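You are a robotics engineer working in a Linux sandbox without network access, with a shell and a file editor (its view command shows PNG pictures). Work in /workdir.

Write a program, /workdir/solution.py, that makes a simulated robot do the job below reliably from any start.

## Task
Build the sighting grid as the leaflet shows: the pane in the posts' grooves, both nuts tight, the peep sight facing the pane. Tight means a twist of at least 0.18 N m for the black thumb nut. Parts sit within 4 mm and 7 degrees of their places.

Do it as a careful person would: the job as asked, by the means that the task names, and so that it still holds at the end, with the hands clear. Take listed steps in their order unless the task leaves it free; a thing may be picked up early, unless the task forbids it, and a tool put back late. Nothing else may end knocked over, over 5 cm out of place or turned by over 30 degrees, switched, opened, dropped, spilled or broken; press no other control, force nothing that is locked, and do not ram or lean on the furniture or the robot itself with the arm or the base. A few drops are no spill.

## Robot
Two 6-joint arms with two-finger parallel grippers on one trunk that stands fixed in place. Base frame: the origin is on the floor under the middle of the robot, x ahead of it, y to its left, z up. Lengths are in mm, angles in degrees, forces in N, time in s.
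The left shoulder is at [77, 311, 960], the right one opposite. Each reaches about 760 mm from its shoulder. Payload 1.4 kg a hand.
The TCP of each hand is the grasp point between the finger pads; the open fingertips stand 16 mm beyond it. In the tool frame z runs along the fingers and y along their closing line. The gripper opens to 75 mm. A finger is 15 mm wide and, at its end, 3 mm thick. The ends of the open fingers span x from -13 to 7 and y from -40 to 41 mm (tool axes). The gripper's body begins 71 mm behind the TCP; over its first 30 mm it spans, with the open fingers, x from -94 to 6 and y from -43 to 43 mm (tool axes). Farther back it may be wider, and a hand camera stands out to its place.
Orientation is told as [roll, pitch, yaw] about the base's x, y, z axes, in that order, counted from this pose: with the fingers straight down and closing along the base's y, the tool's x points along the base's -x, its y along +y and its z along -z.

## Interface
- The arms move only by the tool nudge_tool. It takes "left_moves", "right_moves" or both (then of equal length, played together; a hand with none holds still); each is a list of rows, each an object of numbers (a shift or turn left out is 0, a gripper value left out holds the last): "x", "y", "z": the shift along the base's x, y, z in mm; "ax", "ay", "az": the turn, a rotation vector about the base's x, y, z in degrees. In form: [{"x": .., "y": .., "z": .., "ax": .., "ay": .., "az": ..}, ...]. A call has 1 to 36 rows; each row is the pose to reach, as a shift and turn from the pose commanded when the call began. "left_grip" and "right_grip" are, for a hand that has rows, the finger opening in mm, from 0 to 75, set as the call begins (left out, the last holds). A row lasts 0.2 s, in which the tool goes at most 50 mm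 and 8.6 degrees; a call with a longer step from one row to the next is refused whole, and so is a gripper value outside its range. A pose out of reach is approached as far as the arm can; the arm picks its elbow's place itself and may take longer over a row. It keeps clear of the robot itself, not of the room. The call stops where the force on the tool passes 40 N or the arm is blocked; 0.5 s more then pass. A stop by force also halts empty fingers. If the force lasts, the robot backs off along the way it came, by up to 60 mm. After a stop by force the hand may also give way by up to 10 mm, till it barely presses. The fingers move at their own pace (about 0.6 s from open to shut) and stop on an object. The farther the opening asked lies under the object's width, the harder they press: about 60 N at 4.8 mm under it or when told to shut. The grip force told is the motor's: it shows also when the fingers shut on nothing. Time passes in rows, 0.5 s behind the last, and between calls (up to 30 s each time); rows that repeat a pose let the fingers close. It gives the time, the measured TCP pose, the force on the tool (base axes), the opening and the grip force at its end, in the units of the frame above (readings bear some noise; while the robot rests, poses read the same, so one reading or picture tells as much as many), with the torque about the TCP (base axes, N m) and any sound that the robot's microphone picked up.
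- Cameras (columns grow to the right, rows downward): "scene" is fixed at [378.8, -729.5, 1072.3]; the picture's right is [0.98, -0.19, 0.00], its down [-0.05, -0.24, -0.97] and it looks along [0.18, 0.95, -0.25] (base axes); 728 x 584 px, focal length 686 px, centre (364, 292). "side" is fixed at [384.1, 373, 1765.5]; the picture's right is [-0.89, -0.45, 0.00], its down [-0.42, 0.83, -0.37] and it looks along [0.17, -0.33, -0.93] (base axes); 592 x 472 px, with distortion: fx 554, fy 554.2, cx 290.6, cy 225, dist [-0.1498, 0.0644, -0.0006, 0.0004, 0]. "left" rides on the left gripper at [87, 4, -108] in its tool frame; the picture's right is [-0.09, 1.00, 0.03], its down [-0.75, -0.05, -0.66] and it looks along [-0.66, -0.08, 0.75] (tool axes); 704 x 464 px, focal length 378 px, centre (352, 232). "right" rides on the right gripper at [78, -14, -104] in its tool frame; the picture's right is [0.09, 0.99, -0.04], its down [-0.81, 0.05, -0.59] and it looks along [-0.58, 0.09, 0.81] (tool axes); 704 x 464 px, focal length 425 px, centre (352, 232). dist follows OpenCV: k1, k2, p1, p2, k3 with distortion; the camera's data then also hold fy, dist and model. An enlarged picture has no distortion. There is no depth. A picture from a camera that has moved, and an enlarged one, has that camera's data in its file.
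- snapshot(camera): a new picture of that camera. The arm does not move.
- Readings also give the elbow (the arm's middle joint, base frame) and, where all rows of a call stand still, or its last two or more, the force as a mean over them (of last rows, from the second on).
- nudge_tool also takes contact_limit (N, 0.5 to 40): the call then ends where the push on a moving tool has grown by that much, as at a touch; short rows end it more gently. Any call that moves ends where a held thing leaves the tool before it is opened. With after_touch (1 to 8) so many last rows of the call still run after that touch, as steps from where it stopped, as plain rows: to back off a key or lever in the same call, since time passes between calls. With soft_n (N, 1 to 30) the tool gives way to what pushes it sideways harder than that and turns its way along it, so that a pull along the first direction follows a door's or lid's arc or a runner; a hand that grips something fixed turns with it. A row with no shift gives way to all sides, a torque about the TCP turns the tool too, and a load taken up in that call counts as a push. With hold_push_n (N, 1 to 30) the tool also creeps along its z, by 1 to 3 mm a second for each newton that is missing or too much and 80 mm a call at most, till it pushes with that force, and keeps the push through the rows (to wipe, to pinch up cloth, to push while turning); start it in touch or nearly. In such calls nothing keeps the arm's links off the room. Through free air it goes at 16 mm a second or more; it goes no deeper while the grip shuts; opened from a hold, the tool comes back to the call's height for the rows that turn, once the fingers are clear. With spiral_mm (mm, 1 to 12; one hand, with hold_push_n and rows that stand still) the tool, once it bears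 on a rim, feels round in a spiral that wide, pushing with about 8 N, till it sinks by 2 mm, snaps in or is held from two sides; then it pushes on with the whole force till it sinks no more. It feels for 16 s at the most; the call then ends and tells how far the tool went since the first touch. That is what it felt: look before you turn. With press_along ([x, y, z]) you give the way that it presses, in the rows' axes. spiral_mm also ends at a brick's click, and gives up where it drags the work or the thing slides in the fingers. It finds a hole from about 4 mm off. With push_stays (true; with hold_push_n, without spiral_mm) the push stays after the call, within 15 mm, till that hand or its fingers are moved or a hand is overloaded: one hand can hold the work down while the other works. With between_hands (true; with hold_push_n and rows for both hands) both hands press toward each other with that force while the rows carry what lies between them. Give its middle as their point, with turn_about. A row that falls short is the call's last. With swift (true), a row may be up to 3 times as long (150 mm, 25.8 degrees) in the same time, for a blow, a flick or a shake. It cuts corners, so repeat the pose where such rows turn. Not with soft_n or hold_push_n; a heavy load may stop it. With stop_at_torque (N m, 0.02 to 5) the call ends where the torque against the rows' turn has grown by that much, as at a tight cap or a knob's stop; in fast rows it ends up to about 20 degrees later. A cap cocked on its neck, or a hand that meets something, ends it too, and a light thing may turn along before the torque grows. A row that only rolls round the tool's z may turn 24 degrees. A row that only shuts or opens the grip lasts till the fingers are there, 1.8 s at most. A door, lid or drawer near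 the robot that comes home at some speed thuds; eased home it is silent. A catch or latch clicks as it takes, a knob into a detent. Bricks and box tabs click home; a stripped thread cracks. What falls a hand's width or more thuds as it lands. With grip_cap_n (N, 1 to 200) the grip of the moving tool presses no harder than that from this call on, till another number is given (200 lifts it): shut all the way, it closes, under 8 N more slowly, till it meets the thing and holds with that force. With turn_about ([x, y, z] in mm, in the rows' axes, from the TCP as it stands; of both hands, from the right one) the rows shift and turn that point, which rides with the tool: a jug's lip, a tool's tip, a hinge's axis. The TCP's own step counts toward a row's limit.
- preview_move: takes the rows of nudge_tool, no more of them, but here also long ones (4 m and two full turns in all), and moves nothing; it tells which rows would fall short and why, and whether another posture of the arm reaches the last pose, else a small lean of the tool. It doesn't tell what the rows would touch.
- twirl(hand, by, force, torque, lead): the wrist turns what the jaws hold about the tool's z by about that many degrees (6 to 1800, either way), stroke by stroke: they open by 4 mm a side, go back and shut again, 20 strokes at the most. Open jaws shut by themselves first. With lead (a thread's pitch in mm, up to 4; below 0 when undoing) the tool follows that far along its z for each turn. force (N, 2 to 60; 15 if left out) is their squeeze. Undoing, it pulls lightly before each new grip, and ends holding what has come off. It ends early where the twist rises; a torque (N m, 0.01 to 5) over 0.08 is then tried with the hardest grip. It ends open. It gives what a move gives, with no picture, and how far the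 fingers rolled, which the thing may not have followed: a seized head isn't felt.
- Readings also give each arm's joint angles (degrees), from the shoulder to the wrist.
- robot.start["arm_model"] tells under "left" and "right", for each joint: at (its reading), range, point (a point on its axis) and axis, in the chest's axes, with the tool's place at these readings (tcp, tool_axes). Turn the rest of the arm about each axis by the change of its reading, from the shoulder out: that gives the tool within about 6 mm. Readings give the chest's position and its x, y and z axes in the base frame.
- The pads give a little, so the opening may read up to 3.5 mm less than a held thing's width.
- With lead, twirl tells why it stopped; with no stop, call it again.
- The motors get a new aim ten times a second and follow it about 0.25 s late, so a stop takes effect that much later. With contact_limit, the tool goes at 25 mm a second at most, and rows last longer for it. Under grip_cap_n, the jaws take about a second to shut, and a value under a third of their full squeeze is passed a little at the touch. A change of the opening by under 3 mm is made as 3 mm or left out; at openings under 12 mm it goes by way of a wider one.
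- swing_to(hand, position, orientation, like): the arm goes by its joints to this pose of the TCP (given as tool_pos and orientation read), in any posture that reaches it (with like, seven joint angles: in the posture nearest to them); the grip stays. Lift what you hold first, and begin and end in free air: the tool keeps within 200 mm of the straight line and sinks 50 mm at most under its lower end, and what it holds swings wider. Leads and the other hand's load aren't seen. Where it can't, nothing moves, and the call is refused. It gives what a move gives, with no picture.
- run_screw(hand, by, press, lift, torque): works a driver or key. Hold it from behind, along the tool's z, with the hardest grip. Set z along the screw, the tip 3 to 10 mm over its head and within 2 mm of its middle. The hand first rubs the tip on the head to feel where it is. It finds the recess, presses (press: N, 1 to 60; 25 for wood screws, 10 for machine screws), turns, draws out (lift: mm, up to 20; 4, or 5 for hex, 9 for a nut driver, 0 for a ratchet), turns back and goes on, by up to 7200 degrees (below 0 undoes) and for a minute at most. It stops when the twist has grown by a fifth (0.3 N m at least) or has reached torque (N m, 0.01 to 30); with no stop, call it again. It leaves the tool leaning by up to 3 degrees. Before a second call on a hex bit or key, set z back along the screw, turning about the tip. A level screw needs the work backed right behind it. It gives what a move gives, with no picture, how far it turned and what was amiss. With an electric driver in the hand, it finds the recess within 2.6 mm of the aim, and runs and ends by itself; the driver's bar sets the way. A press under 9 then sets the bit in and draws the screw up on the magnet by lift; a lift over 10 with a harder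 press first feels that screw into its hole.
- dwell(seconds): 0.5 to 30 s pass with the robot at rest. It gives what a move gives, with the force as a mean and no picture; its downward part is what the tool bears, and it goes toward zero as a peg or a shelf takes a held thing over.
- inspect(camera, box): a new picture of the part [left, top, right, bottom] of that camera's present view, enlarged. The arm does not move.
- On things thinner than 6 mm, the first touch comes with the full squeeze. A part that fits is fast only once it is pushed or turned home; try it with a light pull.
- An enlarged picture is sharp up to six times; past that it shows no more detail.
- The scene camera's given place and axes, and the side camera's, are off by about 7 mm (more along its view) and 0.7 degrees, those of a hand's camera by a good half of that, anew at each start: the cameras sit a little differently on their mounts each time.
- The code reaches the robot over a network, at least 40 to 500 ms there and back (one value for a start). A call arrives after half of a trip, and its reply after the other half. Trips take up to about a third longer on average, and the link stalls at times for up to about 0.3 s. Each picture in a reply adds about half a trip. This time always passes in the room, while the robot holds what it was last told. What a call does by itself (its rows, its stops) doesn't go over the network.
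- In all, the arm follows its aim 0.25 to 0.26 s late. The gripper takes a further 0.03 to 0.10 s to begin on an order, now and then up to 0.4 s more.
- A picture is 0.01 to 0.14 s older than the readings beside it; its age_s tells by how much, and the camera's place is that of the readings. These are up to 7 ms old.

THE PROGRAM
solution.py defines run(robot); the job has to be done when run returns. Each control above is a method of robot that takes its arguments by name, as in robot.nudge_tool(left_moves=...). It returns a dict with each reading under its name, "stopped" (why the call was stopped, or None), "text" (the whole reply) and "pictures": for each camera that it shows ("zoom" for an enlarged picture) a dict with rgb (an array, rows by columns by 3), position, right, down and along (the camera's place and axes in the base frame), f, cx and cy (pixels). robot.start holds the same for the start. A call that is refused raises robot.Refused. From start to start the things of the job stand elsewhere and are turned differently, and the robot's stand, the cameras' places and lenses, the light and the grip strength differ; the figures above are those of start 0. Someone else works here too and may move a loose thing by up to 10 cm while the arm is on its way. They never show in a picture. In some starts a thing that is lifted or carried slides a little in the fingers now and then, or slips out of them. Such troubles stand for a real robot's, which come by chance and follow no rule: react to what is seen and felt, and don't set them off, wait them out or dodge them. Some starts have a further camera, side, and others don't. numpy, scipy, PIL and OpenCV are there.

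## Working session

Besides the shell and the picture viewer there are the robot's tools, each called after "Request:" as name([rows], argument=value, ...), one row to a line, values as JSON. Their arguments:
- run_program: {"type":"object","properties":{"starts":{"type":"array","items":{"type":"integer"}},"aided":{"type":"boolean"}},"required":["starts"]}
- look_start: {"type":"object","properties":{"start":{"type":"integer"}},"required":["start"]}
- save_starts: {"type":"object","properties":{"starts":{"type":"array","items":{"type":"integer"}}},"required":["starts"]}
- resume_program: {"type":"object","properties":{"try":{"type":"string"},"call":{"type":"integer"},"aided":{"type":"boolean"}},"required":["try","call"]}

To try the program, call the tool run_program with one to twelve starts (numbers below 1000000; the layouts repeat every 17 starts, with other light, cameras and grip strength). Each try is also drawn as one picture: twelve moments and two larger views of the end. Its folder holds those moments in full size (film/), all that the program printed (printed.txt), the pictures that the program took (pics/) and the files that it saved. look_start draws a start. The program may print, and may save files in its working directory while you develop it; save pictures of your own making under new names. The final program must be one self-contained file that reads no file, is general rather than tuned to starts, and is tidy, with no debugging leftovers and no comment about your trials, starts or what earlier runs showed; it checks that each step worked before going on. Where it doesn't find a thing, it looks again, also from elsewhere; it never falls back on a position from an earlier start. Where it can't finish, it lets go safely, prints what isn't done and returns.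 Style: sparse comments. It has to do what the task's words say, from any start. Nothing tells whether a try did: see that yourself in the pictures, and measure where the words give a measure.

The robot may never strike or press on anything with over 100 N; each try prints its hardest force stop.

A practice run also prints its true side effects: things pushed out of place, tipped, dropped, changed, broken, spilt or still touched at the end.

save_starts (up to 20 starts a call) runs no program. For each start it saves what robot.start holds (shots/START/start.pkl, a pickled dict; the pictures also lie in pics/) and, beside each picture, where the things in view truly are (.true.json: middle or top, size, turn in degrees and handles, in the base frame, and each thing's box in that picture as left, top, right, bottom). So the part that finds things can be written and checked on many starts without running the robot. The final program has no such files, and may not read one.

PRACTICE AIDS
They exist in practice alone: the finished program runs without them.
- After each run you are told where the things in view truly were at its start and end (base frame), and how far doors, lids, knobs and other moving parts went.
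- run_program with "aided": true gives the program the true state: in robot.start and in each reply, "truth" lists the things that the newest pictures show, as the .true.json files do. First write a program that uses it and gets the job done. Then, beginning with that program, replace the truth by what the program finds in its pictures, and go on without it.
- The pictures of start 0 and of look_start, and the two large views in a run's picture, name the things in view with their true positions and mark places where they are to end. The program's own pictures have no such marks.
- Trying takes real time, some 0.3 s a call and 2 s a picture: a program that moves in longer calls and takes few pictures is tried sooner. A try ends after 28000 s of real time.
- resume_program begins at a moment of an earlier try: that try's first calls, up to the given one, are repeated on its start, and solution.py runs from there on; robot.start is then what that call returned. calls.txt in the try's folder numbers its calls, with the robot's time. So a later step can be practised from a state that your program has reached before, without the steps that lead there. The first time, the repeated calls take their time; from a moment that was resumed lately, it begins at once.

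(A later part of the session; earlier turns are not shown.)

Request:
run_program(starts=[2000,2001,2002,2003,2004,2005,2006,2007,2008,2009])

```text
start 2000: the program ran to its end; ended at 1556 s after 768 calls; force stops 0; side effects: none; picture: runs/049_start2000/film.png
truly, at the start (base frame, mm): grid frame base middle [547.0, -64.0, 750.0], turned -77.0 degrees; grooved post middle [528.0, 99.0, 822.0], turned -86.0 degrees; grooved post middle [588.0, 116.0, 822.0], turned 106.0 degrees; grid pane middle [660.0, -255.0, 797.0], turned -22.0 degrees; top rail middle [391.0, 196.0, 747.0], turned 105.0 degrees; sight stem middle [577.0, 217.0, 766.0], turned -81.0 degrees; peep sight middle [489.0, -232.0, 761.0], turned 134.0 degrees; black thumb nut middle [708.0, -45.0, 747.0], turned -119.0 degrees; black thumb nut middle [548.0, -286.0, 747.0], turned 45.0 degrees; thick thumb middle [494.0, 285.0, 767.0], turned -45.0 degrees; wooden palm middle [543.0, 354.0, 787.0], turned -88.0 degrees; brass column middle [611.0, -345.0, 816.0], turned -110.0 degrees; prism arm middle [451.0, -474.0, 754.0], turned -106.0 degrees; peg board middle [491.0, 632.0, 749.0], turned -79.0 degrees; column holder middle [611.0, -345.0, 753.0], turned -110.0 degrees; wrist stand middle [582.0, 511.0, 770.0], turned -139.0 degrees
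truly, at the end (base frame, mm): grid frame base middle [461.0, -42.0, 750.0], turned -118.0 degrees; grooved post middle [539.0, 1.0, 823.0], turned -120.0 degrees; grooved post middle [468.0, -130.0, 823.0], turned 59.0 degrees; grid pane middle [503.0, -64.0, 815.0], turned 62.0 degrees; top rail middle [504.0, -65.0, 879.0], turned 62.0 degrees; sight stem middle [415.0, -17.0, 772.0], turned -29.0 degrees; peep sight middle [415.0, -17.0, 809.0], turned -117.0 degrees; black thumb nut middle [468.0, -130.0, 894.0], turned 68.0 degrees; black thumb nut middle [539.0, 1.0, 894.0], turned 48.0 degrees; prism arm middle [451.0, -474.0, 754.0], turned -106.0 degrees; long finger joint middle [470.0, 597.0, 775.0], turned -79.0 degrees; thick thumb middle [494.0, 285.0, 767.0], turned -45.0 degrees; wooden palm middle [543.0, 354.0, 787.0], turned -88.0 degrees; peg board middle [491.0, 632.0, 749.0], turned -79.0 degrees; brass column middle [611.0, -345.0, 816.0], turned -110.0 degrees; wrist stand middle [582.0, 511.0, 770.0], turned -139.0 degrees
Setback: the nut isn't seen where it was drawn to.
Setback: the nut isn't seen where it was drawn to.
The sighting grid is built and both nuts are tight.

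start 2001: the program ran to its end; ended at 1029 s after 594 calls; force stops 0; side effects: none; picture: runs/049_start2001/film.png
truly, at the start (base frame, mm): grid frame base middle [403.0, -57.0, 751.0], turned -91.0 degrees; grooved post middle [343.0, -262.0, 823.0], turned -66.0 degrees; grooved post middle [404.0, -249.0, 823.0], turned -175.0 degrees; grid pane middle [363.0, 111.0, 798.0], turned -15.0 degrees; top rail middle [520.0, -83.0, 748.0], turned -95.0 degrees; sight stem middle [295.0, 41.0, 767.0], turned -37.0 degrees; peep sight middle [305.0, 244.0, 762.0], turned -150.0 degrees; black thumb nut middle [226.0, -166.0, 748.0], turned -51.0 degrees; black thumb nut middle [271.0, -81.0, 748.0], turned 158.0 degrees; pane holder middle [364.0, 113.0, 752.0], turned -105.0 degrees; post holder middle [404.0, -249.0, 751.0], turned -78.0 degrees; thick thumb middle [348.0, 296.0, 768.0], turned -77.0 degrees; brass column middle [465.0, -357.0, 817.0], turned -36.0 degrees; wooden palm middle [446.0, 261.0, 788.0], turned -79.0 degrees; column holder middle [465.0, -357.0, 754.0], turned -36.0 degrees; prism arm middle [268.0, -410.0, 755.0], turned -116.0 degrees
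truly, at the end (base frame, mm): grid frame base middle [403.0, -56.0, 751.0], turned -93.0 degrees; grooved post middle [455.0, 15.0, 824.0], turned -95.0 degrees; grooved post middle [447.0, -132.0, 824.0], turned 84.0 degrees; grid pane middle [451.0, -59.0, 816.0], turned -92.0 degrees; top rail middle [452.0, -59.0, 880.0], turned -93.0 degrees; sight stem middle [351.0, -53.0, 773.0], turned -92.0 degrees; peep sight middle [351.0, -53.0, 810.0], turned 91.0 degrees; black thumb nut middle [447.0, -132.0, 895.0], turned -114.0 degrees; black thumb nut middle [455.0, 15.0, 895.0], turned -174.0 degrees; prism arm middle [268.0, -410.0, 755.0], turned -116.0 degrees; wrist stand middle [359.0, 513.0, 771.0], turned -48.0 degrees; thick thumb middle [348.0, 296.0, 768.0], turned -77.0 degrees; brass column middle [465.0, -357.0, 817.0], turned -36.0 degrees; lucida board middle [374.0, -627.0, 768.0], turned -88.0 degrees; wooden palm middle [446.0, 261.0, 788.0], turned -79.0 degrees; column holder middle [465.0, -357.0, 754.0], turned -36.0 degrees
The sighting grid is built and both nuts are tight.

start 2002: the program ran to its end; ended at 1190 s after 650 calls; force stops 0; side effects: none; picture: runs/049_start2002/film.png
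truly, at the start (base frame, mm): grid frame base middle [480.0, 27.0, 750.0], turned -92.0 degrees; grooved post middle [375.0, 255.0, 821.0], turned -179.0 degrees; grooved post middle [437.0, 253.0, 821.0], turned -173.0 degrees; grid pane middle [560.0, -140.0, 797.0], turned 4.0 degrees; top rail middle [296.0, -158.0, 746.0], turned 86.0 degrees; sight stem middle [483.0, 191.0, 765.0], turned 160.0 degrees; peep sight middle [288.0, 121.0, 761.0], turned -64.0 degrees; black thumb nut middle [294.0, 206.0, 747.0], turned -142.0 degrees; black thumb nut middle [595.0, 30.0, 747.0], turned 95.0 degrees; post holder middle [437.0, 253.0, 749.0], turned -92.0 degrees; thick thumb middle [351.0, 429.0, 767.0], turned -148.0 degrees; wooden palm middle [558.0, 387.0, 786.0], turned -120.0 degrees; brass column middle [467.0, -284.0, 816.0], turned -135.0 degrees; prism arm middle [362.0, -313.0, 753.0], turned -26.0 degrees; column holder middle [467.0, -284.0, 753.0], turned -135.0 degrees; pane holder middle [560.0, -138.0, 751.0], turned -86.0 degrees
truly, at the end (base frame, mm): grid frame base middle [480.0, 27.0, 750.0], turned -92.0 degrees; grooved post middle [530.0, 99.0, 822.0], turned -93.0 degrees; grooved post middle [526.0, -48.0, 822.0], turned 86.0 degrees; grid pane middle [528.0, 26.0, 815.0], turned 88.0 degrees; top rail middle [527.0, 25.0, 878.0], turned 88.0 degrees; sight stem middle [429.0, 28.0, 771.0], turned 178.0 degrees; peep sight middle [429.0, 28.0, 809.0], turned -93.0 degrees; black thumb nut middle [526.0, -48.0, 894.0], turned 156.0 degrees; black thumb nut middle [530.0, 99.0, 894.0], turned 117.0 degrees; thick thumb middle [351.0, 429.0, 767.0], turned -148.0 degrees; prism arm middle [362.0, -313.0, 753.0], turned -26.0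 degrees; brass column middle [467.0, -284.0, 816.0], turned -135.0 degrees; lucida board middle [462.0, -528.0, 767.0], turned -90.0 degrees; column holder middle [467.0, -284.0, 753.0], turned -135.0 degrees; wrist stand middle [485.0, 558.0, 770.0], turned -46.0 degrees; post holder middle [436.0, 252.0, 749.0], turned -91.0 degrees
The sighting grid is built and both nuts are tight.

start 2003: the program ran to its end; ended at 1138 s after 632 calls; force stops 0; side effects: none; picture: runs/049_start2003/film.png
truly, at the start (base frame, mm): grid frame base middle [455.0, -41.0, 758.0], turned -84.0 degrees; grooved post middle [350.0, 101.0, 829.0], turned 101.0 degrees; grooved post middle [412.0, 104.0, 829.0], turned 82.0 degrees; grid pane middle [446.0, -245.0, 805.0], turned 9.0 degrees; top rail middle [296.0, -78.0, 754.0], turned -81.0 degrees; sight stem middle [461.0, 185.0, 773.0], turned -16.0 degrees; peep sight middle [465.0, 231.0, 769.0], turned 114.0 degrees; black thumb nut middle [282.0, 99.0, 755.0], turned 172.0 degrees; black thumb nut middle [276.0, -204.0, 755.0], turned -13.0 degrees; wrist stand middle [377.0, 534.0, 778.0], turned -125.0 degrees; pane holder middle [445.0, -244.0, 759.0], turned -81.0 degrees; wooden palm middle [437.0, 343.0, 794.0], turned -95.0 degrees; thick thumb middle [355.0, 274.0, 775.0], turned -110.0 degrees; long finger joint middle [408.0, 646.0, 782.0], turned -98.0 degrees; brass column middle [432.0, -375.0, 824.0], turned -115.0 degrees; post holder middle [412.0, 104.0, 757.0], turned -87.0 degrees
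truly, at the end (base frame, mm): grid frame base middle [455.0, -41.0, 758.0], turned -85.0 degrees; grooved post middle [509.0, -111.0, 831.0], turned 92.0 degrees; grooved post middle [496.0, 37.0, 831.0], turned -88.0 degrees; grid pane middle [502.0, -37.0, 823.0], turned 95.0 degrees; top rail middle [501.0, -37.0, 886.0], turned -85.0 degrees; sight stem middle [402.0, -46.0, 779.0], turned -85.0 degrees; peep sight middle [402.0, -45.0, 817.0], turned 96.0 degrees; black thumb nut middle [496.0, 37.0, 902.0], turned 85.0 degrees; black thumb nut middle [509.0, -111.0, 902.0], turned -101.0 degrees; brass column middle [432.0, -375.0, 824.0], turned -115.0 degrees; prism arm middle [312.0, -448.0, 761.0], turned -48.0 degrees; wrist stand middle [377.0, 534.0, 778.0], turned -125.0 degrees; column holder middle [432.0, -375.0, 761.0], turned -115.0 degrees; wooden palm middle [437.0, 343.0, 794.0], turned -95.0 degrees; thick thumb middle [355.0, 274.0, 775.0], turned -110.0 degrees; lucida board middle [426.0, -615.0, 775.0], turned -61.0 degrees
The sighting grid is built and both nuts are tight.

start 2004: the program ran to its end; ended at 1271 s after 673 calls; force stops 0; side effects: none; picture: runs/049_start2004/film.png
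truly, at the start (base frame, mm): grid frame base middle [489.0, 113.0, 757.0], turned -73.0 degrees; grooved post middle [369.0, 319.0, 829.0], turned 27.0 degrees; grooved post middle [429.0, 336.0, 829.0], turned 3.0 degrees; grid pane middle [505.0, -49.0, 804.0], turned 24.0 degrees; top rail middle [308.0, 109.0, 754.0], turned 103.0 degrees; sight stem middle [581.0, 333.0, 755.0], turned 39.0 degrees; peep sight middle [275.0, 354.0, 768.0], turned -15.0 degrees; black thumb nut middle [366.0, -94.0, 754.0], turned 72.0 degrees; black thumb nut middle [293.0, -24.0, 754.0], turned -114.0 degrees; post holder middle [429.0, 336.0, 757.0], turned -75.0 degrees; thick thumb middle [333.0, 470.0, 774.0], turned -46.0 degrees; pane holder middle [505.0, -48.0, 758.0], turned -66.0 degrees; wooden palm middle [493.0, 483.0, 794.0], turned -139.0 degrees; prism arm middle [396.0, -217.0, 761.0], turned -51.0 degrees; brass column middle [545.0, -178.0, 823.0], turned -76.0 degrees; column holder middle [545.0, -178.0, 760.0], turned -76.0 degrees
truly, at the end (base frame, mm): grid frame base middle [490.0, 113.0, 757.0], turned -73.0 degrees; grooved post middle [515.0, 197.0, 830.0], turned -76.0 degrees; grooved post middle [558.0, 56.0, 830.0], turned 104.0 degrees; grid pane middle [536.0, 126.0, 822.0], turned -73.0 degrees; top rail middle [537.0, 127.0, 886.0], turned 107.0 degrees; sight stem middle [440.0, 98.0, 779.0], turned 17.0 degrees; peep sight middle [441.0, 98.0, 816.0], turned -74.0 degrees; black thumb nut middle [558.0, 56.0, 901.0], turned 100.0 degrees; black thumb nut middle [515.0, 197.0, 901.0], turned -92.0 degrees; thick thumb middle [333.0, 470.0, 774.0], turned -46.0 degrees; wooden palm middle [493.0, 483.0, 794.0], turned -139.0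 degrees; post holder middle [428.0, 335.0, 757.0], turned -75.0 degrees; lucida board middle [522.0, -423.0, 774.0], turned -58.0 degrees; prism arm middle [396.0, -217.0, 761.0], turned -51.0 degrees; wrist stand middle [444.0, 725.0, 777.0], turned -64.0 degrees; brass column middle [545.0, -178.0, 823.0], turned -76.0 degrees
The sighting grid is built and both nuts are tight.

start 2005: the program ran to its end; ended at 1017 s after 595 calls; force stops 0; side effects: none; picture: runs/049_start2005/film.png
truly, at the start (base frame, mm): grid frame base middle [426.0, -97.0, 754.0], turned 72.0 degrees; grooved post middle [388.0, -239.0, 826.0], turned 73.0 degrees; grooved post middle [447.0, -257.0, 826.0], turned -95.0 degrees; grid pane middle [456.0, 98.0, 801.0], turned 31.0 degrees; top rail middle [395.0, -359.0, 751.0], turned 7.0 degrees; sight stem middle [237.0, 42.0, 770.0], turned -136.0 degrees; peep sight middle [309.0, 7.0, 765.0], turned -6.0 degrees; black thumb nut middle [266.0, -231.0, 751.0], turned 173.0 degrees; black thumb nut middle [251.0, -322.0, 751.0], turned -163.0 degrees; post holder middle [447.0, -257.0, 754.0], turned -107.0 degrees; pane holder middle [455.0, 99.0, 755.0], turned -59.0 degrees; prism arm middle [272.0, -514.0, 758.0], turned -135.0 degrees; brass column middle [506.0, -461.0, 820.0], turned -136.0 degrees; column holder middle [506.0, -461.0, 757.0], turned -136.0 degrees; thick thumb middle [425.0, 240.0, 771.0], turned -148.0 degrees; wooden palm middle [475.0, 314.0, 791.0], turned -144.0 degrees
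truly, at the end (base frame, mm): grid frame base middle [426.0, -97.0, 754.0], turned 72.0 degrees; grooved post middle [358.0, -153.0, 827.0], turned 69.0 degrees; grooved post middle [403.0, -12.0, 827.0], turned -111.0 degrees; grid pane middle [381.0, -83.0, 819.0], turned 72.0 degrees; top rail middle [380.0, -83.0, 883.0], turned 73.0 degrees; sight stem middle [475.0, -113.0, 776.0], turned 161.0 degrees; peep sight middle [476.0, -114.0, 813.0], turned -109.0 degrees; black thumb nut middle [358.0, -153.0, 898.0], turned 38.0 degrees; black thumb nut middle [403.0, -12.0, 898.0], turned -30.0 degrees; prism arm middle [272.0, -514.0, 758.0], turned -135.0 degrees; brass column middle [506.0, -461.0, 820.0], turned -136.0 degrees; wrist stand middle [429.0, 421.0, 774.0], turned -111.0 degrees; long finger joint middle [417.0, 583.0, 779.0], turned -117.0 degrees; wooden palm middle [475.0, 314.0, 791.0], turned -144.0 degrees; column holder middle [506.0, -461.0, 757.0], turned -136.0 degrees; long fingertip middle [515.0, 532.0, 780.0], turned -117.0 degrees
The sighting grid is built and both nuts are tight.

start 2006: the program ran to its end; ended at 1663 s after 827 calls; force stops 0; side effects: none; picture: runs/049_start2006/film.png
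truly, at the start (base frame, mm): grid frame base middle [639.0, 56.0, 750.0], turned -96.0 degrees; grooved post middle [706.0, -121.0, 821.0], turned -169.0 degrees; grooved post middle [644.0, -119.0, 821.0], turned -94.0 degrees; grid pane middle [671.0, 229.0, 797.0], turned 169.0 degrees; top rail middle [470.0, 10.0, 746.0], turned -90.0 degrees; sight stem middle [590.0, 362.0, 765.0], turned -43.0 degrees; peep sight middle [464.0, 234.0, 760.0], turned 82.0 degrees; black thumb nut middle [519.0, -119.0, 747.0], turned -179.0 degrees; black thumb nut middle [438.0, -181.0, 747.0], turned 132.0 degrees; prism arm middle [476.0, -288.0, 753.0], turned -49.0 degrees; thick thumb middle [515.0, 445.0, 767.0], turned -78.0 degrees; lucida board middle [613.0, -509.0, 767.0], turned -62.0 degrees; wooden palm middle [640.0, 457.0, 786.0], turned -147.0 degrees; wrist stand middle [621.0, 568.0, 770.0], turned -48.0 degrees
truly, at the end (base frame, mm): grid frame base middle [481.0, 22.0, 750.0], turned -91.0 degrees; grooved post middle [529.0, -52.0, 822.0], turned 87.0 degrees; grooved post middle [530.0, 96.0, 822.0], turned -93.0 degrees; grid pane middle [530.0, 23.0, 815.0], turned 90.0 degrees; top rail middle [529.0, 22.0, 878.0], turned -91.0 degrees; sight stem middle [429.0, 23.0, 771.0], turned -90.0 degrees; peep sight middle [429.0, 22.0, 808.0], turned 91.0 degrees; black thumb nut middle [529.0, -52.0, 894.0], turned 154.0 degrees; black thumb nut middle [530.0, 96.0, 894.0], turned 130.0 degrees; thick thumb middle [515.0, 445.0, 767.0], turned -78.0 degrees; prism arm middle [476.0, -288.0, 753.0], turned -49.0 degrees; wooden palm middle [640.0, 457.0, 786.0], turned -147.0 degrees; lucida board middle [613.0, -509.0, 767.0], turned -62.0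 degrees
The sighting grid is built and both nuts are tight.

start 2007: the program ran to its end; ended at 1213 s after 652 calls; force stops 0; side effects: none; picture: runs/049_start2007/film.png
truly, at the start (base frame, mm): grid frame base middle [432.0, 0.0, 756.0], turned -97.0 degrees; grooved post middle [365.0, 156.0, 828.0], turned 165.0 degrees; grooved post middle [427.0, 152.0, 828.0], turned 9.0 degrees; grid pane middle [448.0, -192.0, 803.0], turned -16.0 degrees; top rail middle [263.0, -72.0, 753.0], turned -90.0 degrees; sight stem middle [257.0, 134.0, 772.0], turned 79.0 degrees; peep sight middle [230.0, 59.0, 767.0], turned -57.0 degrees; black thumb nut middle [342.0, -300.0, 753.0], turned 54.0 degrees; black thumb nut middle [228.0, -233.0, 753.0], turned -17.0 degrees; thick thumb middle [280.0, 362.0, 773.0], turned -73.0 degrees; wrist stand middle [328.0, 510.0, 776.0], turned -78.0 degrees; pane holder middle [448.0, -190.0, 757.0], turned -106.0 degrees; long fingertip middle [387.0, 643.0, 782.0], turned -111.0 degrees; long finger joint middle [285.0, 683.0, 781.0], turned -111.0 degrees; wooden palm middle [454.0, 304.0, 793.0], turned -126.0 degrees; brass column middle [451.0, -377.0, 822.0], turned -85.0 degrees
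truly, at the end (base frame, mm): grid frame base middle [431.0, -1.0, 756.0], turned -98.0 degrees; grooved post middle [488.0, 66.0, 829.0], turned -100.0 degrees; grooved post middle [468.0, -81.0, 829.0], turned 79.0 degrees; grid pane middle [478.0, -6.0, 821.0], turned 82.0 degrees; top rail middle [479.0, -8.0, 885.0], turned -98.0 degrees; sight stem middle [379.0, 7.0, 778.0], turned 172.0 degrees; peep sight middle [379.0, 7.0, 815.0], turned -100.0 degrees; black thumb nut middle [468.0, -80.0, 900.0], turned 91.0 degrees; black thumb nut middle [488.0, 66.0, 900.0], turned 53.0 degrees; thick thumb middle [280.0, 362.0, 773.0], turned -73.0 degrees; prism arm middle [257.0, -380.0, 760.0], turned -130.0 degrees; brass column middle [451.0, -377.0, 822.0], turned -85.0 degrees; wrist stand middle [328.0, 510.0, 776.0], turned -78.0 degrees; column holder middle [451.0, -377.0, 759.0], turned -85.0 degrees; lucida board middle [406.0, -591.0, 773.0], turned -96.0 degrees; wooden palm middle [454.0, 304.0, 793.0], turned -126.0 degrees
Setback: the right arm was stopped in row 5 (right hand): the held thing left the tool; the commanded pose is now the measured one.
The sighting grid is built and both nuts are tight.

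start 2008: the program ran to its end; ended at 1157 s after 632 calls; force stops 0; side effects: none; picture: runs/049_start2008/film.png
truly, at the start (base frame, mm): grid frame base middle [411.0, 34.0, 745.0], turned -90.0 degrees; grooved post middle [462.0, -119.0, 817.0], turned -168.0 degrees; grooved post middle [405.0, -144.0, 817.0], turned -66.0 degrees; grid pane middle [473.0, 188.0, 792.0], turned 169.0 degrees; top rail middle [239.0, 134.0, 742.0], turned -82.0 degrees; sight stem middle [457.0, 285.0, 761.0], turned 122.0 degrees; peep sight middle [227.0, 264.0, 756.0], turned -80.0 degrees; black thumb nut middle [242.0, -100.0, 742.0], turned 42.0 degrees; black thumb nut middle [229.0, -42.0, 742.0], turned -146.0 degrees; post holder middle [405.0, -144.0, 745.0], turned 114.0 degrees; pane holder middle [473.0, 186.0, 746.0], turned 79.0 degrees; brass column middle [423.0, -297.0, 811.0], turned -39.0 degrees; thick thumb middle [375.0, 384.0, 762.0], turned -134.0 degrees; column holder middle [423.0, -297.0, 748.0], turned -39.0 degrees; wooden palm middle [420.0, 417.0, 782.0], turned -69.0 degrees; prism arm middle [261.0, -343.0, 749.0], turned -78.0 degrees
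truly, at the end (base frame, mm): grid frame base middle [411.0, 34.0, 745.0], turned -90.0 degrees; grooved post middle [459.0, 107.0, 818.0], turned -93.0 degrees; grooved post middle [459.0, -40.0, 818.0], turned 87.0 degrees; grid pane middle [460.0, 34.0, 810.0], turned 90.0 degrees; top rail middle [460.0, 34.0, 874.0], turned -90.0 degrees; sight stem middle [359.0, 34.0, 767.0], turned 90.0 degrees; peep sight middle [359.0, 35.0, 804.0], turned -90.0 degrees; black thumb nut middle [459.0, 107.0, 889.0], turned 96.0 degrees; black thumb nut middle [459.0, -40.0, 889.0], turned 45.0 degrees; thick thumb middle [375.0, 384.0, 762.0], turned -134.0 degrees; wooden palm middle [420.0, 417.0, 782.0], turned -69.0 degrees; lucida board middle [341.0, -533.0, 762.0], turned -68.0 degrees; prism arm middle [261.0, -343.0, 749.0], turned -78.0 degrees; brass column middle [423.0, -297.0, 811.0], turned -39.0 degrees; wrist stand middle [386.0, 599.0, 765.0], turned -97.0 degrees; column holder middle [423.0, -297.0, 748.0], turned -39.0 degrees
The sighting grid is built and both nuts are tight.

start 2009: the program ran to its end; ended at 1058 s after 609 calls; force stops 0; side effects: none; picture: runs/049_start2009/film.png
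truly, at the start (base frame, mm): grid frame base middle [370.0, 143.0, 745.0], turned -89.0 degrees; grooved post middle [469.0, -97.0, 816.0], turned -126.0 degrees; grooved post middle [419.0, -60.0, 816.0], turned 66.0 degrees; grid pane middle [330.0, 298.0, 792.0], turned 176.0 degrees; top rail middle [218.0, 142.0, 741.0], turned -85.0 degrees; sight stem middle [369.0, 355.0, 760.0], turned 40.0 degrees; peep sight middle [223.0, 341.0, 755.0], turned 115.0 degrees; black thumb nut middle [175.0, 119.0, 742.0], turned 167.0 degrees; black thumb nut middle [266.0, -72.0, 742.0], turned 112.0 degrees; post holder middle [419.0, -60.0, 744.0], turned 54.0 degrees; pane holder middle [330.0, 296.0, 746.0], turned 86.0 degrees; brass column middle [409.0, -214.0, 811.0], turned -58.0 degrees; wooden palm middle [402.0, 452.0, 781.0], turned -91.0 degrees; column holder middle [409.0, -214.0, 748.0], turned -58.0 degrees; prism arm middle [233.0, -255.0, 748.0], turned -51.0 degrees; leaflet middle [632.0, 204.0, 866.0], turned -76.0 degrees
truly, at the end (base frame, mm): grid frame base middle [370.0, 143.0, 745.0], turned -89.0 degrees; grooved post middle [416.0, 217.0, 817.0], turned -90.0 degrees; grooved post middle [419.0, 70.0, 817.0], turned 88.0 degrees; grid pane middle [418.0, 144.0, 810.0], turned 92.0 degrees; top rail middle [419.0, 143.0, 873.0], turned 91.0 degrees; sight stem middle [318.0, 142.0, 766.0], turned -89.0 degrees; peep sight middle [317.0, 142.0, 803.0], turned 90.0 degrees; black thumb nut middle [419.0, 70.0, 889.0], turned -145.0 degrees; black thumb nut middle [416.0, 217.0, 889.0], turned 176.0 degrees; wooden palm middle [402.0, 452.0, 781.0], turned -91.0 degrees; thick thumb middle [355.0, 527.0, 762.0], turned -102.0 degrees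; lucida board middle [380.0, -442.0, 762.0], turned -68.0 degrees; pane holder middle [330.0, 296.0, 746.0], turned 86.0 degrees; prism arm middle [233.0, -255.0, 748.0], turned -51.0 degrees; brass column middle [409.0, -214.0, 811.0], turned -58.0 degrees; column holder middle [409.0, -214.0, 748.0], turned -58.0 degrees
The sighting grid is built and both nuts are tight.
```

View /workdir/runs/049_start2000/film.png

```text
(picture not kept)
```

```bash
cd /workdir; ls runs/049_start2000 runs/049_start2000/film; ls runs/049_start2000/pics | wc -l; cat runs/049_start2000/printed.txt; sed -n 1,5p runs/049_start2000/calls.txt | cut -c1-300; grep -n "left the tool" runs/049_start2007/calls.txt | cut -c1-300
```

```text
runs/049_start2000:
calls.txt
film
film.png
pics
printed.txt
solution.py

runs/049_start2000/film:
00_0s.png
01_38s.png
02_129s.png
03_174s.png
04_260s.png
05_354s.png
06_547s.png
07_760s.png
08_945s.png
09_1114s.png
10_1398s.png
11_1556s.png
728
Setback: the nut isn't seen where it was drawn to.
Setback: the nut isn't seen where it was drawn to.
The sighting grid is built and both nuts are tight.
1 2.8 s nudge_tool
2 6.4 s nudge_tool
3 6.6 s snapshot
4 6.8 s snapshot
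5 11.2 s nudge_tool
```

```bash
cd /workdir && ls runs/049_start2000/pics | grep png | tr '\n' ' ' | cut -c1-7000; echo; awk '$1<=260' runs/049_start2000/calls.txt | awk '{printf "%s:%s:%s ", $1,int($2),substr($4,1,2)}' | cut -c1-3500
```

```text
000_left.png 000_right.png 000_scene.png 000_side.png 004_scene.png 005_side.png 007_left.png 010_left.png 012_left.png 015_left.png 017_left.png 020_left.png 022_right.png 025_right.png 027_right.png 030_right.png 032_right.png 035_right.png 041_right.png 044_right.png 055_right.png 056_zoom.png 057_zoom.png 061_right.png 064_right.png 076_right.png 077_zoom.png 078_zoom.png 084_scene.png 085_side.png 087_left.png 089_left.png 092_left.png 094_left.png 096_left.png 099_left.png 101_right.png 103_right.png 106_right.png 108_right.png 110_right.png 113_right.png 118_right.png 122_right.png 128_right.png 129_zoom.png 130_zoom.png 133_right.png 137_right.png 138_zoom.png 139_zoom.png 143_scene.png 144_side.png 146_left.png 148_left.png 150_left.png 153_left.png 155_left.png 157_left.png 161_right.png 165_right.png 166_zoom.png 167_zoom.png 171_right.png 174_right.png 185_right.png 186_zoom.png 187_zoom.png 192_left.png 195_left.png 199_left.png 200_zoom.png 201_zoom.png 205_right.png 206_left.png 207_left.png 208_zoom.png 209_zoom.png 210_zoom.png 212_left.png 213_zoom.png 214_zoom.png 215_zoom.png 220_left.png 221_zoom.png 222_zoom.png 223_zoom.png 226_left.png 227_zoom.png 228_zoom.png 229_zoom.png 234_left.png 235_zoom.png 236_zoom.png 237_zoom.png 240_left.png 243_left.png 247_left.png 248_zoom.png 249_zoom.png 252_right.png 253_left.png 254_left.png 255_zoom.png 256_zoom.png 257_zoom.png 259_left.png 260_zoom.png 261_zoom.png 262_zoom.png 266_left.png 267_zoom.png 268_zoom.png 269_zoom.png 272_left.png 273_zoom.png 274_zoom.png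 275_zoom.png 280_left.png 281_zoom.png 282_zoom.png 283_zoom.png 287_right.png 291_right.png 297_right.png 298_zoom.png 299_zoom.png 303_left.png 304_right.png 305_right.png 306_zoom.png 307_zoom.png 308_zoom.png 309_zoom.png 314_right.png 315_zoom.png 316_zoom.png 317_zoom.png 318_zoom.png 331_right.png 332_zoom.png 333_zoom.png 334_zoom.png 335_zoom.png 348_right.png 349_zoom.png 350_zoom.png 351_zoom.png 352_zoom.png 356_right.png 357_zoom.png 358_zoom.png 359_zoom.png 360_zoom.png 364_right.png 365_zoom.png 366_zoom.png 367_zoom.png 368_zoom.png 373_right.png 376_right.png 382_right.png 383_zoom.png 384_zoom.png 387_left.png 389_right.png 390_right.png 391_zoom.png 392_zoom.png 393_zoom.png 394_zoom.png 396_right.png 397_zoom.png 398_zoom.png 399_zoom.png 400_zoom.png 405_right.png 406_zoom.png 407_zoom.png 408_zoom.png 409_zoom.png 412_right.png 413_zoom.png 414_zoom.png 415_zoom.png 416_zoom.png 420_right.png 421_zoom.png 422_zoom.png 423_zoom.png 424_zoom.png 428_right.png 431_right.png 434_right.png 435_zoom.png 436_zoom.png 439_left.png 440_right.png 441_right.png 442_zoom.png 443_zoom.png 444_zoom.png 446_right.png 447_zoom.png 448_zoom.png 449_zoom.png 451_right.png 452_zoom.png 453_zoom.png 455_zoom.png 460_right.png 461_zoom.png 462_zoom.png 463_zoom.png 467_right.png 468_zoom.png 469_zoom.png 470_zoom.png 474_left.png 479_left.png 482_left.png 485_left.png 489_left.png 492_left.png 495_left.png 499_left.png 502_left.png 505_left.png 509_left.png 512_left.png 515_left.png 519_left.png 522_left.png 525_left.png 529_left.png 532_left.png 535_left.png 539_left.png 544_left.png 549_left.png 554_left.png 556_left.png 557_zoom.png 558_zoom.png 562_right.png 565_right.png 570_right.png 571_zoom.png 572_zoom.png 576_left.png 577_right.png 578_right.png 579_zoom.png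 580_zoom.png 581_zoom.png 583_right.png 584_zoom.png 585_zoom.png 586_zoom.png 590_right.png 591_zoom.png 592_zoom.png 593_zoom.png 597_right.png 598_zoom.png 599_zoom.png 600_zoom.png 603_right.png 604_zoom.png 605_zoom.png 606_zoom.png 613_right.png 614_zoom.png 615_zoom.png 616_zoom.png 620_right.png 621_zoom.png 622_zoom.png 623_zoom.png 628_right.png 633_right.png 638_right.png 642_right.png 646_right.png 650_right.png 655_right.png 659_right.png 663_right.png 667_right.png 672_right.png 676_right.png 681_right.png 686_right.png 688_right.png 689_zoom.png 690_zoom.png 694_left.png 697_left.png 704_left.png 705_zoom.png 706_zoom.png 711_right.png 712_left.png 713_left.png 714_zoom.png 715_zoom.png 716_zoom.png 718_left.png 719_zoom.png 720_zoom.png 721_zoom.png 725_left.png 726_zoom.png 727_zoom.png 728_zoom.png 734_left.png 735_zoom.png 736_zoom.png 737_zoom.png 741_left.png 742_zoom.png 743_zoom.png 744_zoom.png 748_right.png 751_right.png 755_right.png 756_zoom.png 757_zoom.png 762_left.png 763_right.png 764_right.png 765_zoom.png 766_zoom.png 767_zoom.png 769_right.png 770_zoom.png 771_zoom.png 772_zoom.png 775_right.png 776_zoom.png 777_zoom.png 778_zoom.png 782_right.png 783_zoom.png 784_zoom.png 785_zoom.png 789_right.png 790_zoom.png 791_zoom.png 792_zoom.png 795_scene.png 796_side.png 798_left.png 800_left.png 802_left.png 804_left.png 806_left.png 808_left.png 811_right.png 813_right.png 815_right.png 817_right.png 819_right.png 821_right.png 

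1:2:nu 2:6:nu 3:6:sn 4:6:sn 5:11:nu 6:11:sn 7:14:nu 8:14:sn 9:18:nu 10:18:sn 11:22:nu 12:22:sn 13:26:nu 14:26:sn 15:29:nu 16:29:sn 17:34:nu 18:34:sn 19:37:nu 20:37:sn 21:41:nu 22:41:sn 23:45:nu 24:45:sn 25:49:nu 26:49:sn 27:52:nu 28:52:sn 29:87:nu 30:89:nu 31:96:nu 32:97:sn 33:99:nu 34:101:nu 35:101:sn 36:102:nu 37:104:nu 38:106:nu 39:112:nu 40:114:nu 41:117:nu 42:118:nu 43:119:sn 44:119:in 45:119:in 46:124:nu 47:129:nu 48:129:sn 49:131:nu 50:133:nu 51:134:sn 52:135:nu 53:136:nu 54:137:nu 55:138:nu 56:140:nu 57:145:nu 58:147:nu 59:150:nu 60:151:nu 61:151:sn 62:151:in 63:152:in 64:153:nu 65:154:nu 66:162:nu 67:162:sn 68:162:sn 69:167:nu 70:167:sn 71:170:nu 72:171:sn 73:174:nu 74:174:sn 75:178:nu 76:178:sn 77:182:nu 78:182:sn 79:185:nu 80:185:sn 81:190:nu 82:190:sn 83:193:nu 84:194:sn 85:197:nu 86:197:sn 87:201:nu 88:202:sn 89:205:nu 90:205:sn 91:208:nu 92:208:sn 93:229:nu 94:231:nu 95:238:nu 96:238:sn 97:241:nu 98:243:nu 99:243:sn 100:244:nu 101:245:nu 102:246:nu 103:249:nu 104:251:nu 105:251:sn 106:251:in 107:252:in 108:259:nu 109:259:sn 110:262:nu 111:268:nu 112:271:nu 113:271:sn 114:271:in 115:271:in 116:273:nu 117:280:nu 118:280:sn 119:280:sn 120:285:nu 121:285:sn 122:289:nu 123:289:sn 124:292:nu 125:292:sn 126:296:nu 127:297:sn 128:300:nu 129:300:sn 130:303:nu 131:304:sn 132:316:nu 133:322:nu 134:322:sn 135:325:nu 136:326:nu 137:329:nu 138:329:sn 139:329:in 140:329:in 141:335:nu 142:339:nu 143:340:sn 144:342:nu 145:344:nu 146:344:sn 147:346:nu 148:347:nu 149:348:nu 150:349:nu 151:351:nu 152:354:nu 153:356:nu 154:359:nu 155:360:nu 156:360:sn 157:361:in 158:361:in 159:374:nu 160:375:nu 161:381:nu 162:381:sn 163:383:nu 164:385:nu 165:385:sn 166:387:nu 167:389:nu 168:392:nu 169:392:sn 170:393:in 171:393:in 172:396:nu 173:401:nu 174:401:sn 175:402:sn 176:402:sn 177:402:in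 178:403:in 179:403:in 180:405:nu 181:405:sn 182:405:in 183:406:in 184:406:in 185:408:nu 186:409:nu 187:410:nu 188:411:nu 189:411:sn 190:412:in 191:412:in 192:412:in 193:413:nu 194:416:nu 195:416:sn 196:416:in 197:416:in 198:416:in 199:419:nu 200:420:nu 201:423:nu 202:423:sn 203:423:in 204:423:in 205:423:in 206:429:nu 207:432:nu 208:433:sn 209:435:nu 210:437:nu 211:437:sn 212:440:nu 213:442:nu 214:443:sn 215:443:in 216:443:in 217:448:nu 218:452:nu 219:452:sn 220:452:sn 221:452:sn 222:453:in 223:453:in 224:453:in 225:456:nu 226:456:sn 227:456:in 228:456:in 229:456:in 230:458:nu 231:459:nu 232:461:nu 233:461:sn 234:461:in 235:461:in 236:461:in 237:463:nu 238:465:nu 239:465:sn 240:465:in 241:466:in 242:466:in 243:468:nu 244:469:nu 245:472:nu 246:472:sn 247:472:in 248:473:in 249:473:in 250:480:nu 251:482:nu 252:487:nu 253:487:sn 254:489:nu 255:492:nu 256:492:sn 257:493:nu 258:494:nu 259:495:nu 260:497:nu 
```

```bash
cd /workdir && cat > mont.py <<'P'
import sys,glob
from PIL import Image,ImageDraw
d,cols,w=sys.argv[1],int(sys.argv[2]),int(sys.argv[3])
fs=[sorted(glob.glob(f'runs/{d}/pics/{int(n):03d}_*.png'))[0] for n in sys.argv[4:]]
h=int(w*0.7)
M=Image.new('RGB',(cols*w,-(-len(fs)//cols)*h))
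for i,f in enumerate(fs):
    im=Image.open(f).convert('RGB').resize((w,h)); ImageDraw.Draw(im).text((3,3),f.split('/')[-1],fill=(255,255,0))
    M.paste(im,(i%cols*w,i//cols*h))
M.save('tmp/a.png')
P
python3 mont.py 049_start2000 4 380 61 64 76 78 133 137 138 139 174 185 186 187 565 571 622 689
```

```text
(no output)
```

View /workdir/tmp/a.png

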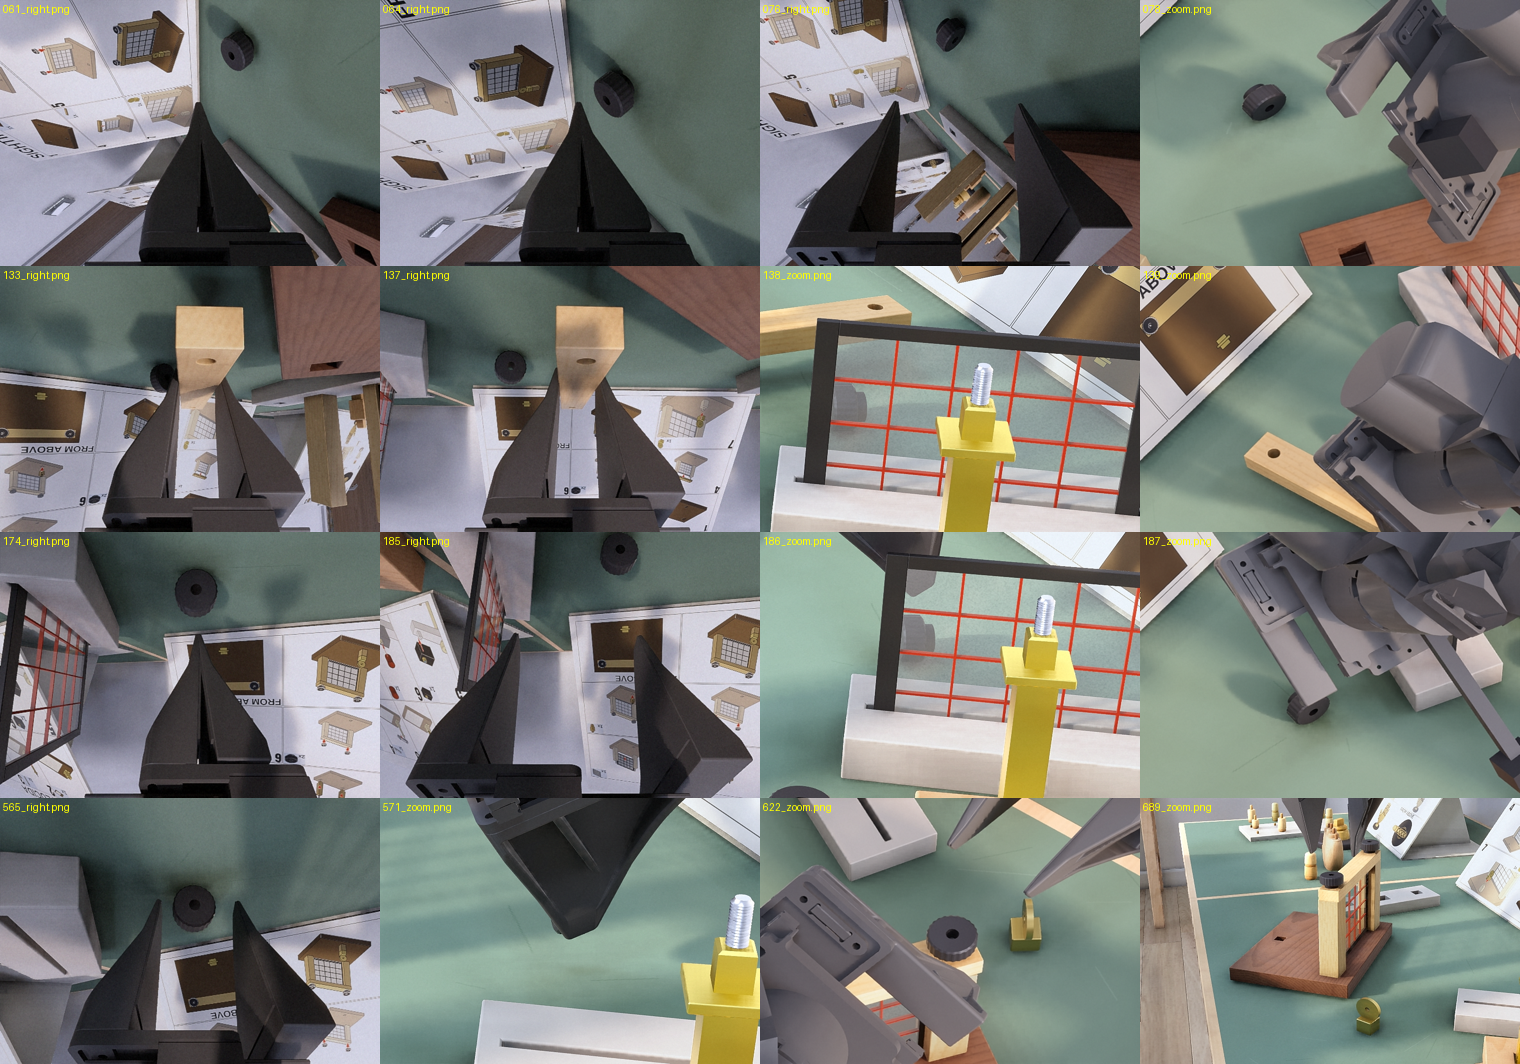

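```bash
cd /workdir && ls runs/049_start2007/pics | grep scene.png | tr '\n' ' '; grep -v "s nudge_tool$\|s snapshot$\|s inspect$" runs/049_start2007/calls.txt | head
```

```text
000_scene.png 004_scene.png 252_scene.png 674_scene.png 218 299.8 s swing_to
404 713.8 s swing_to
509 995.9 s swing_to
```

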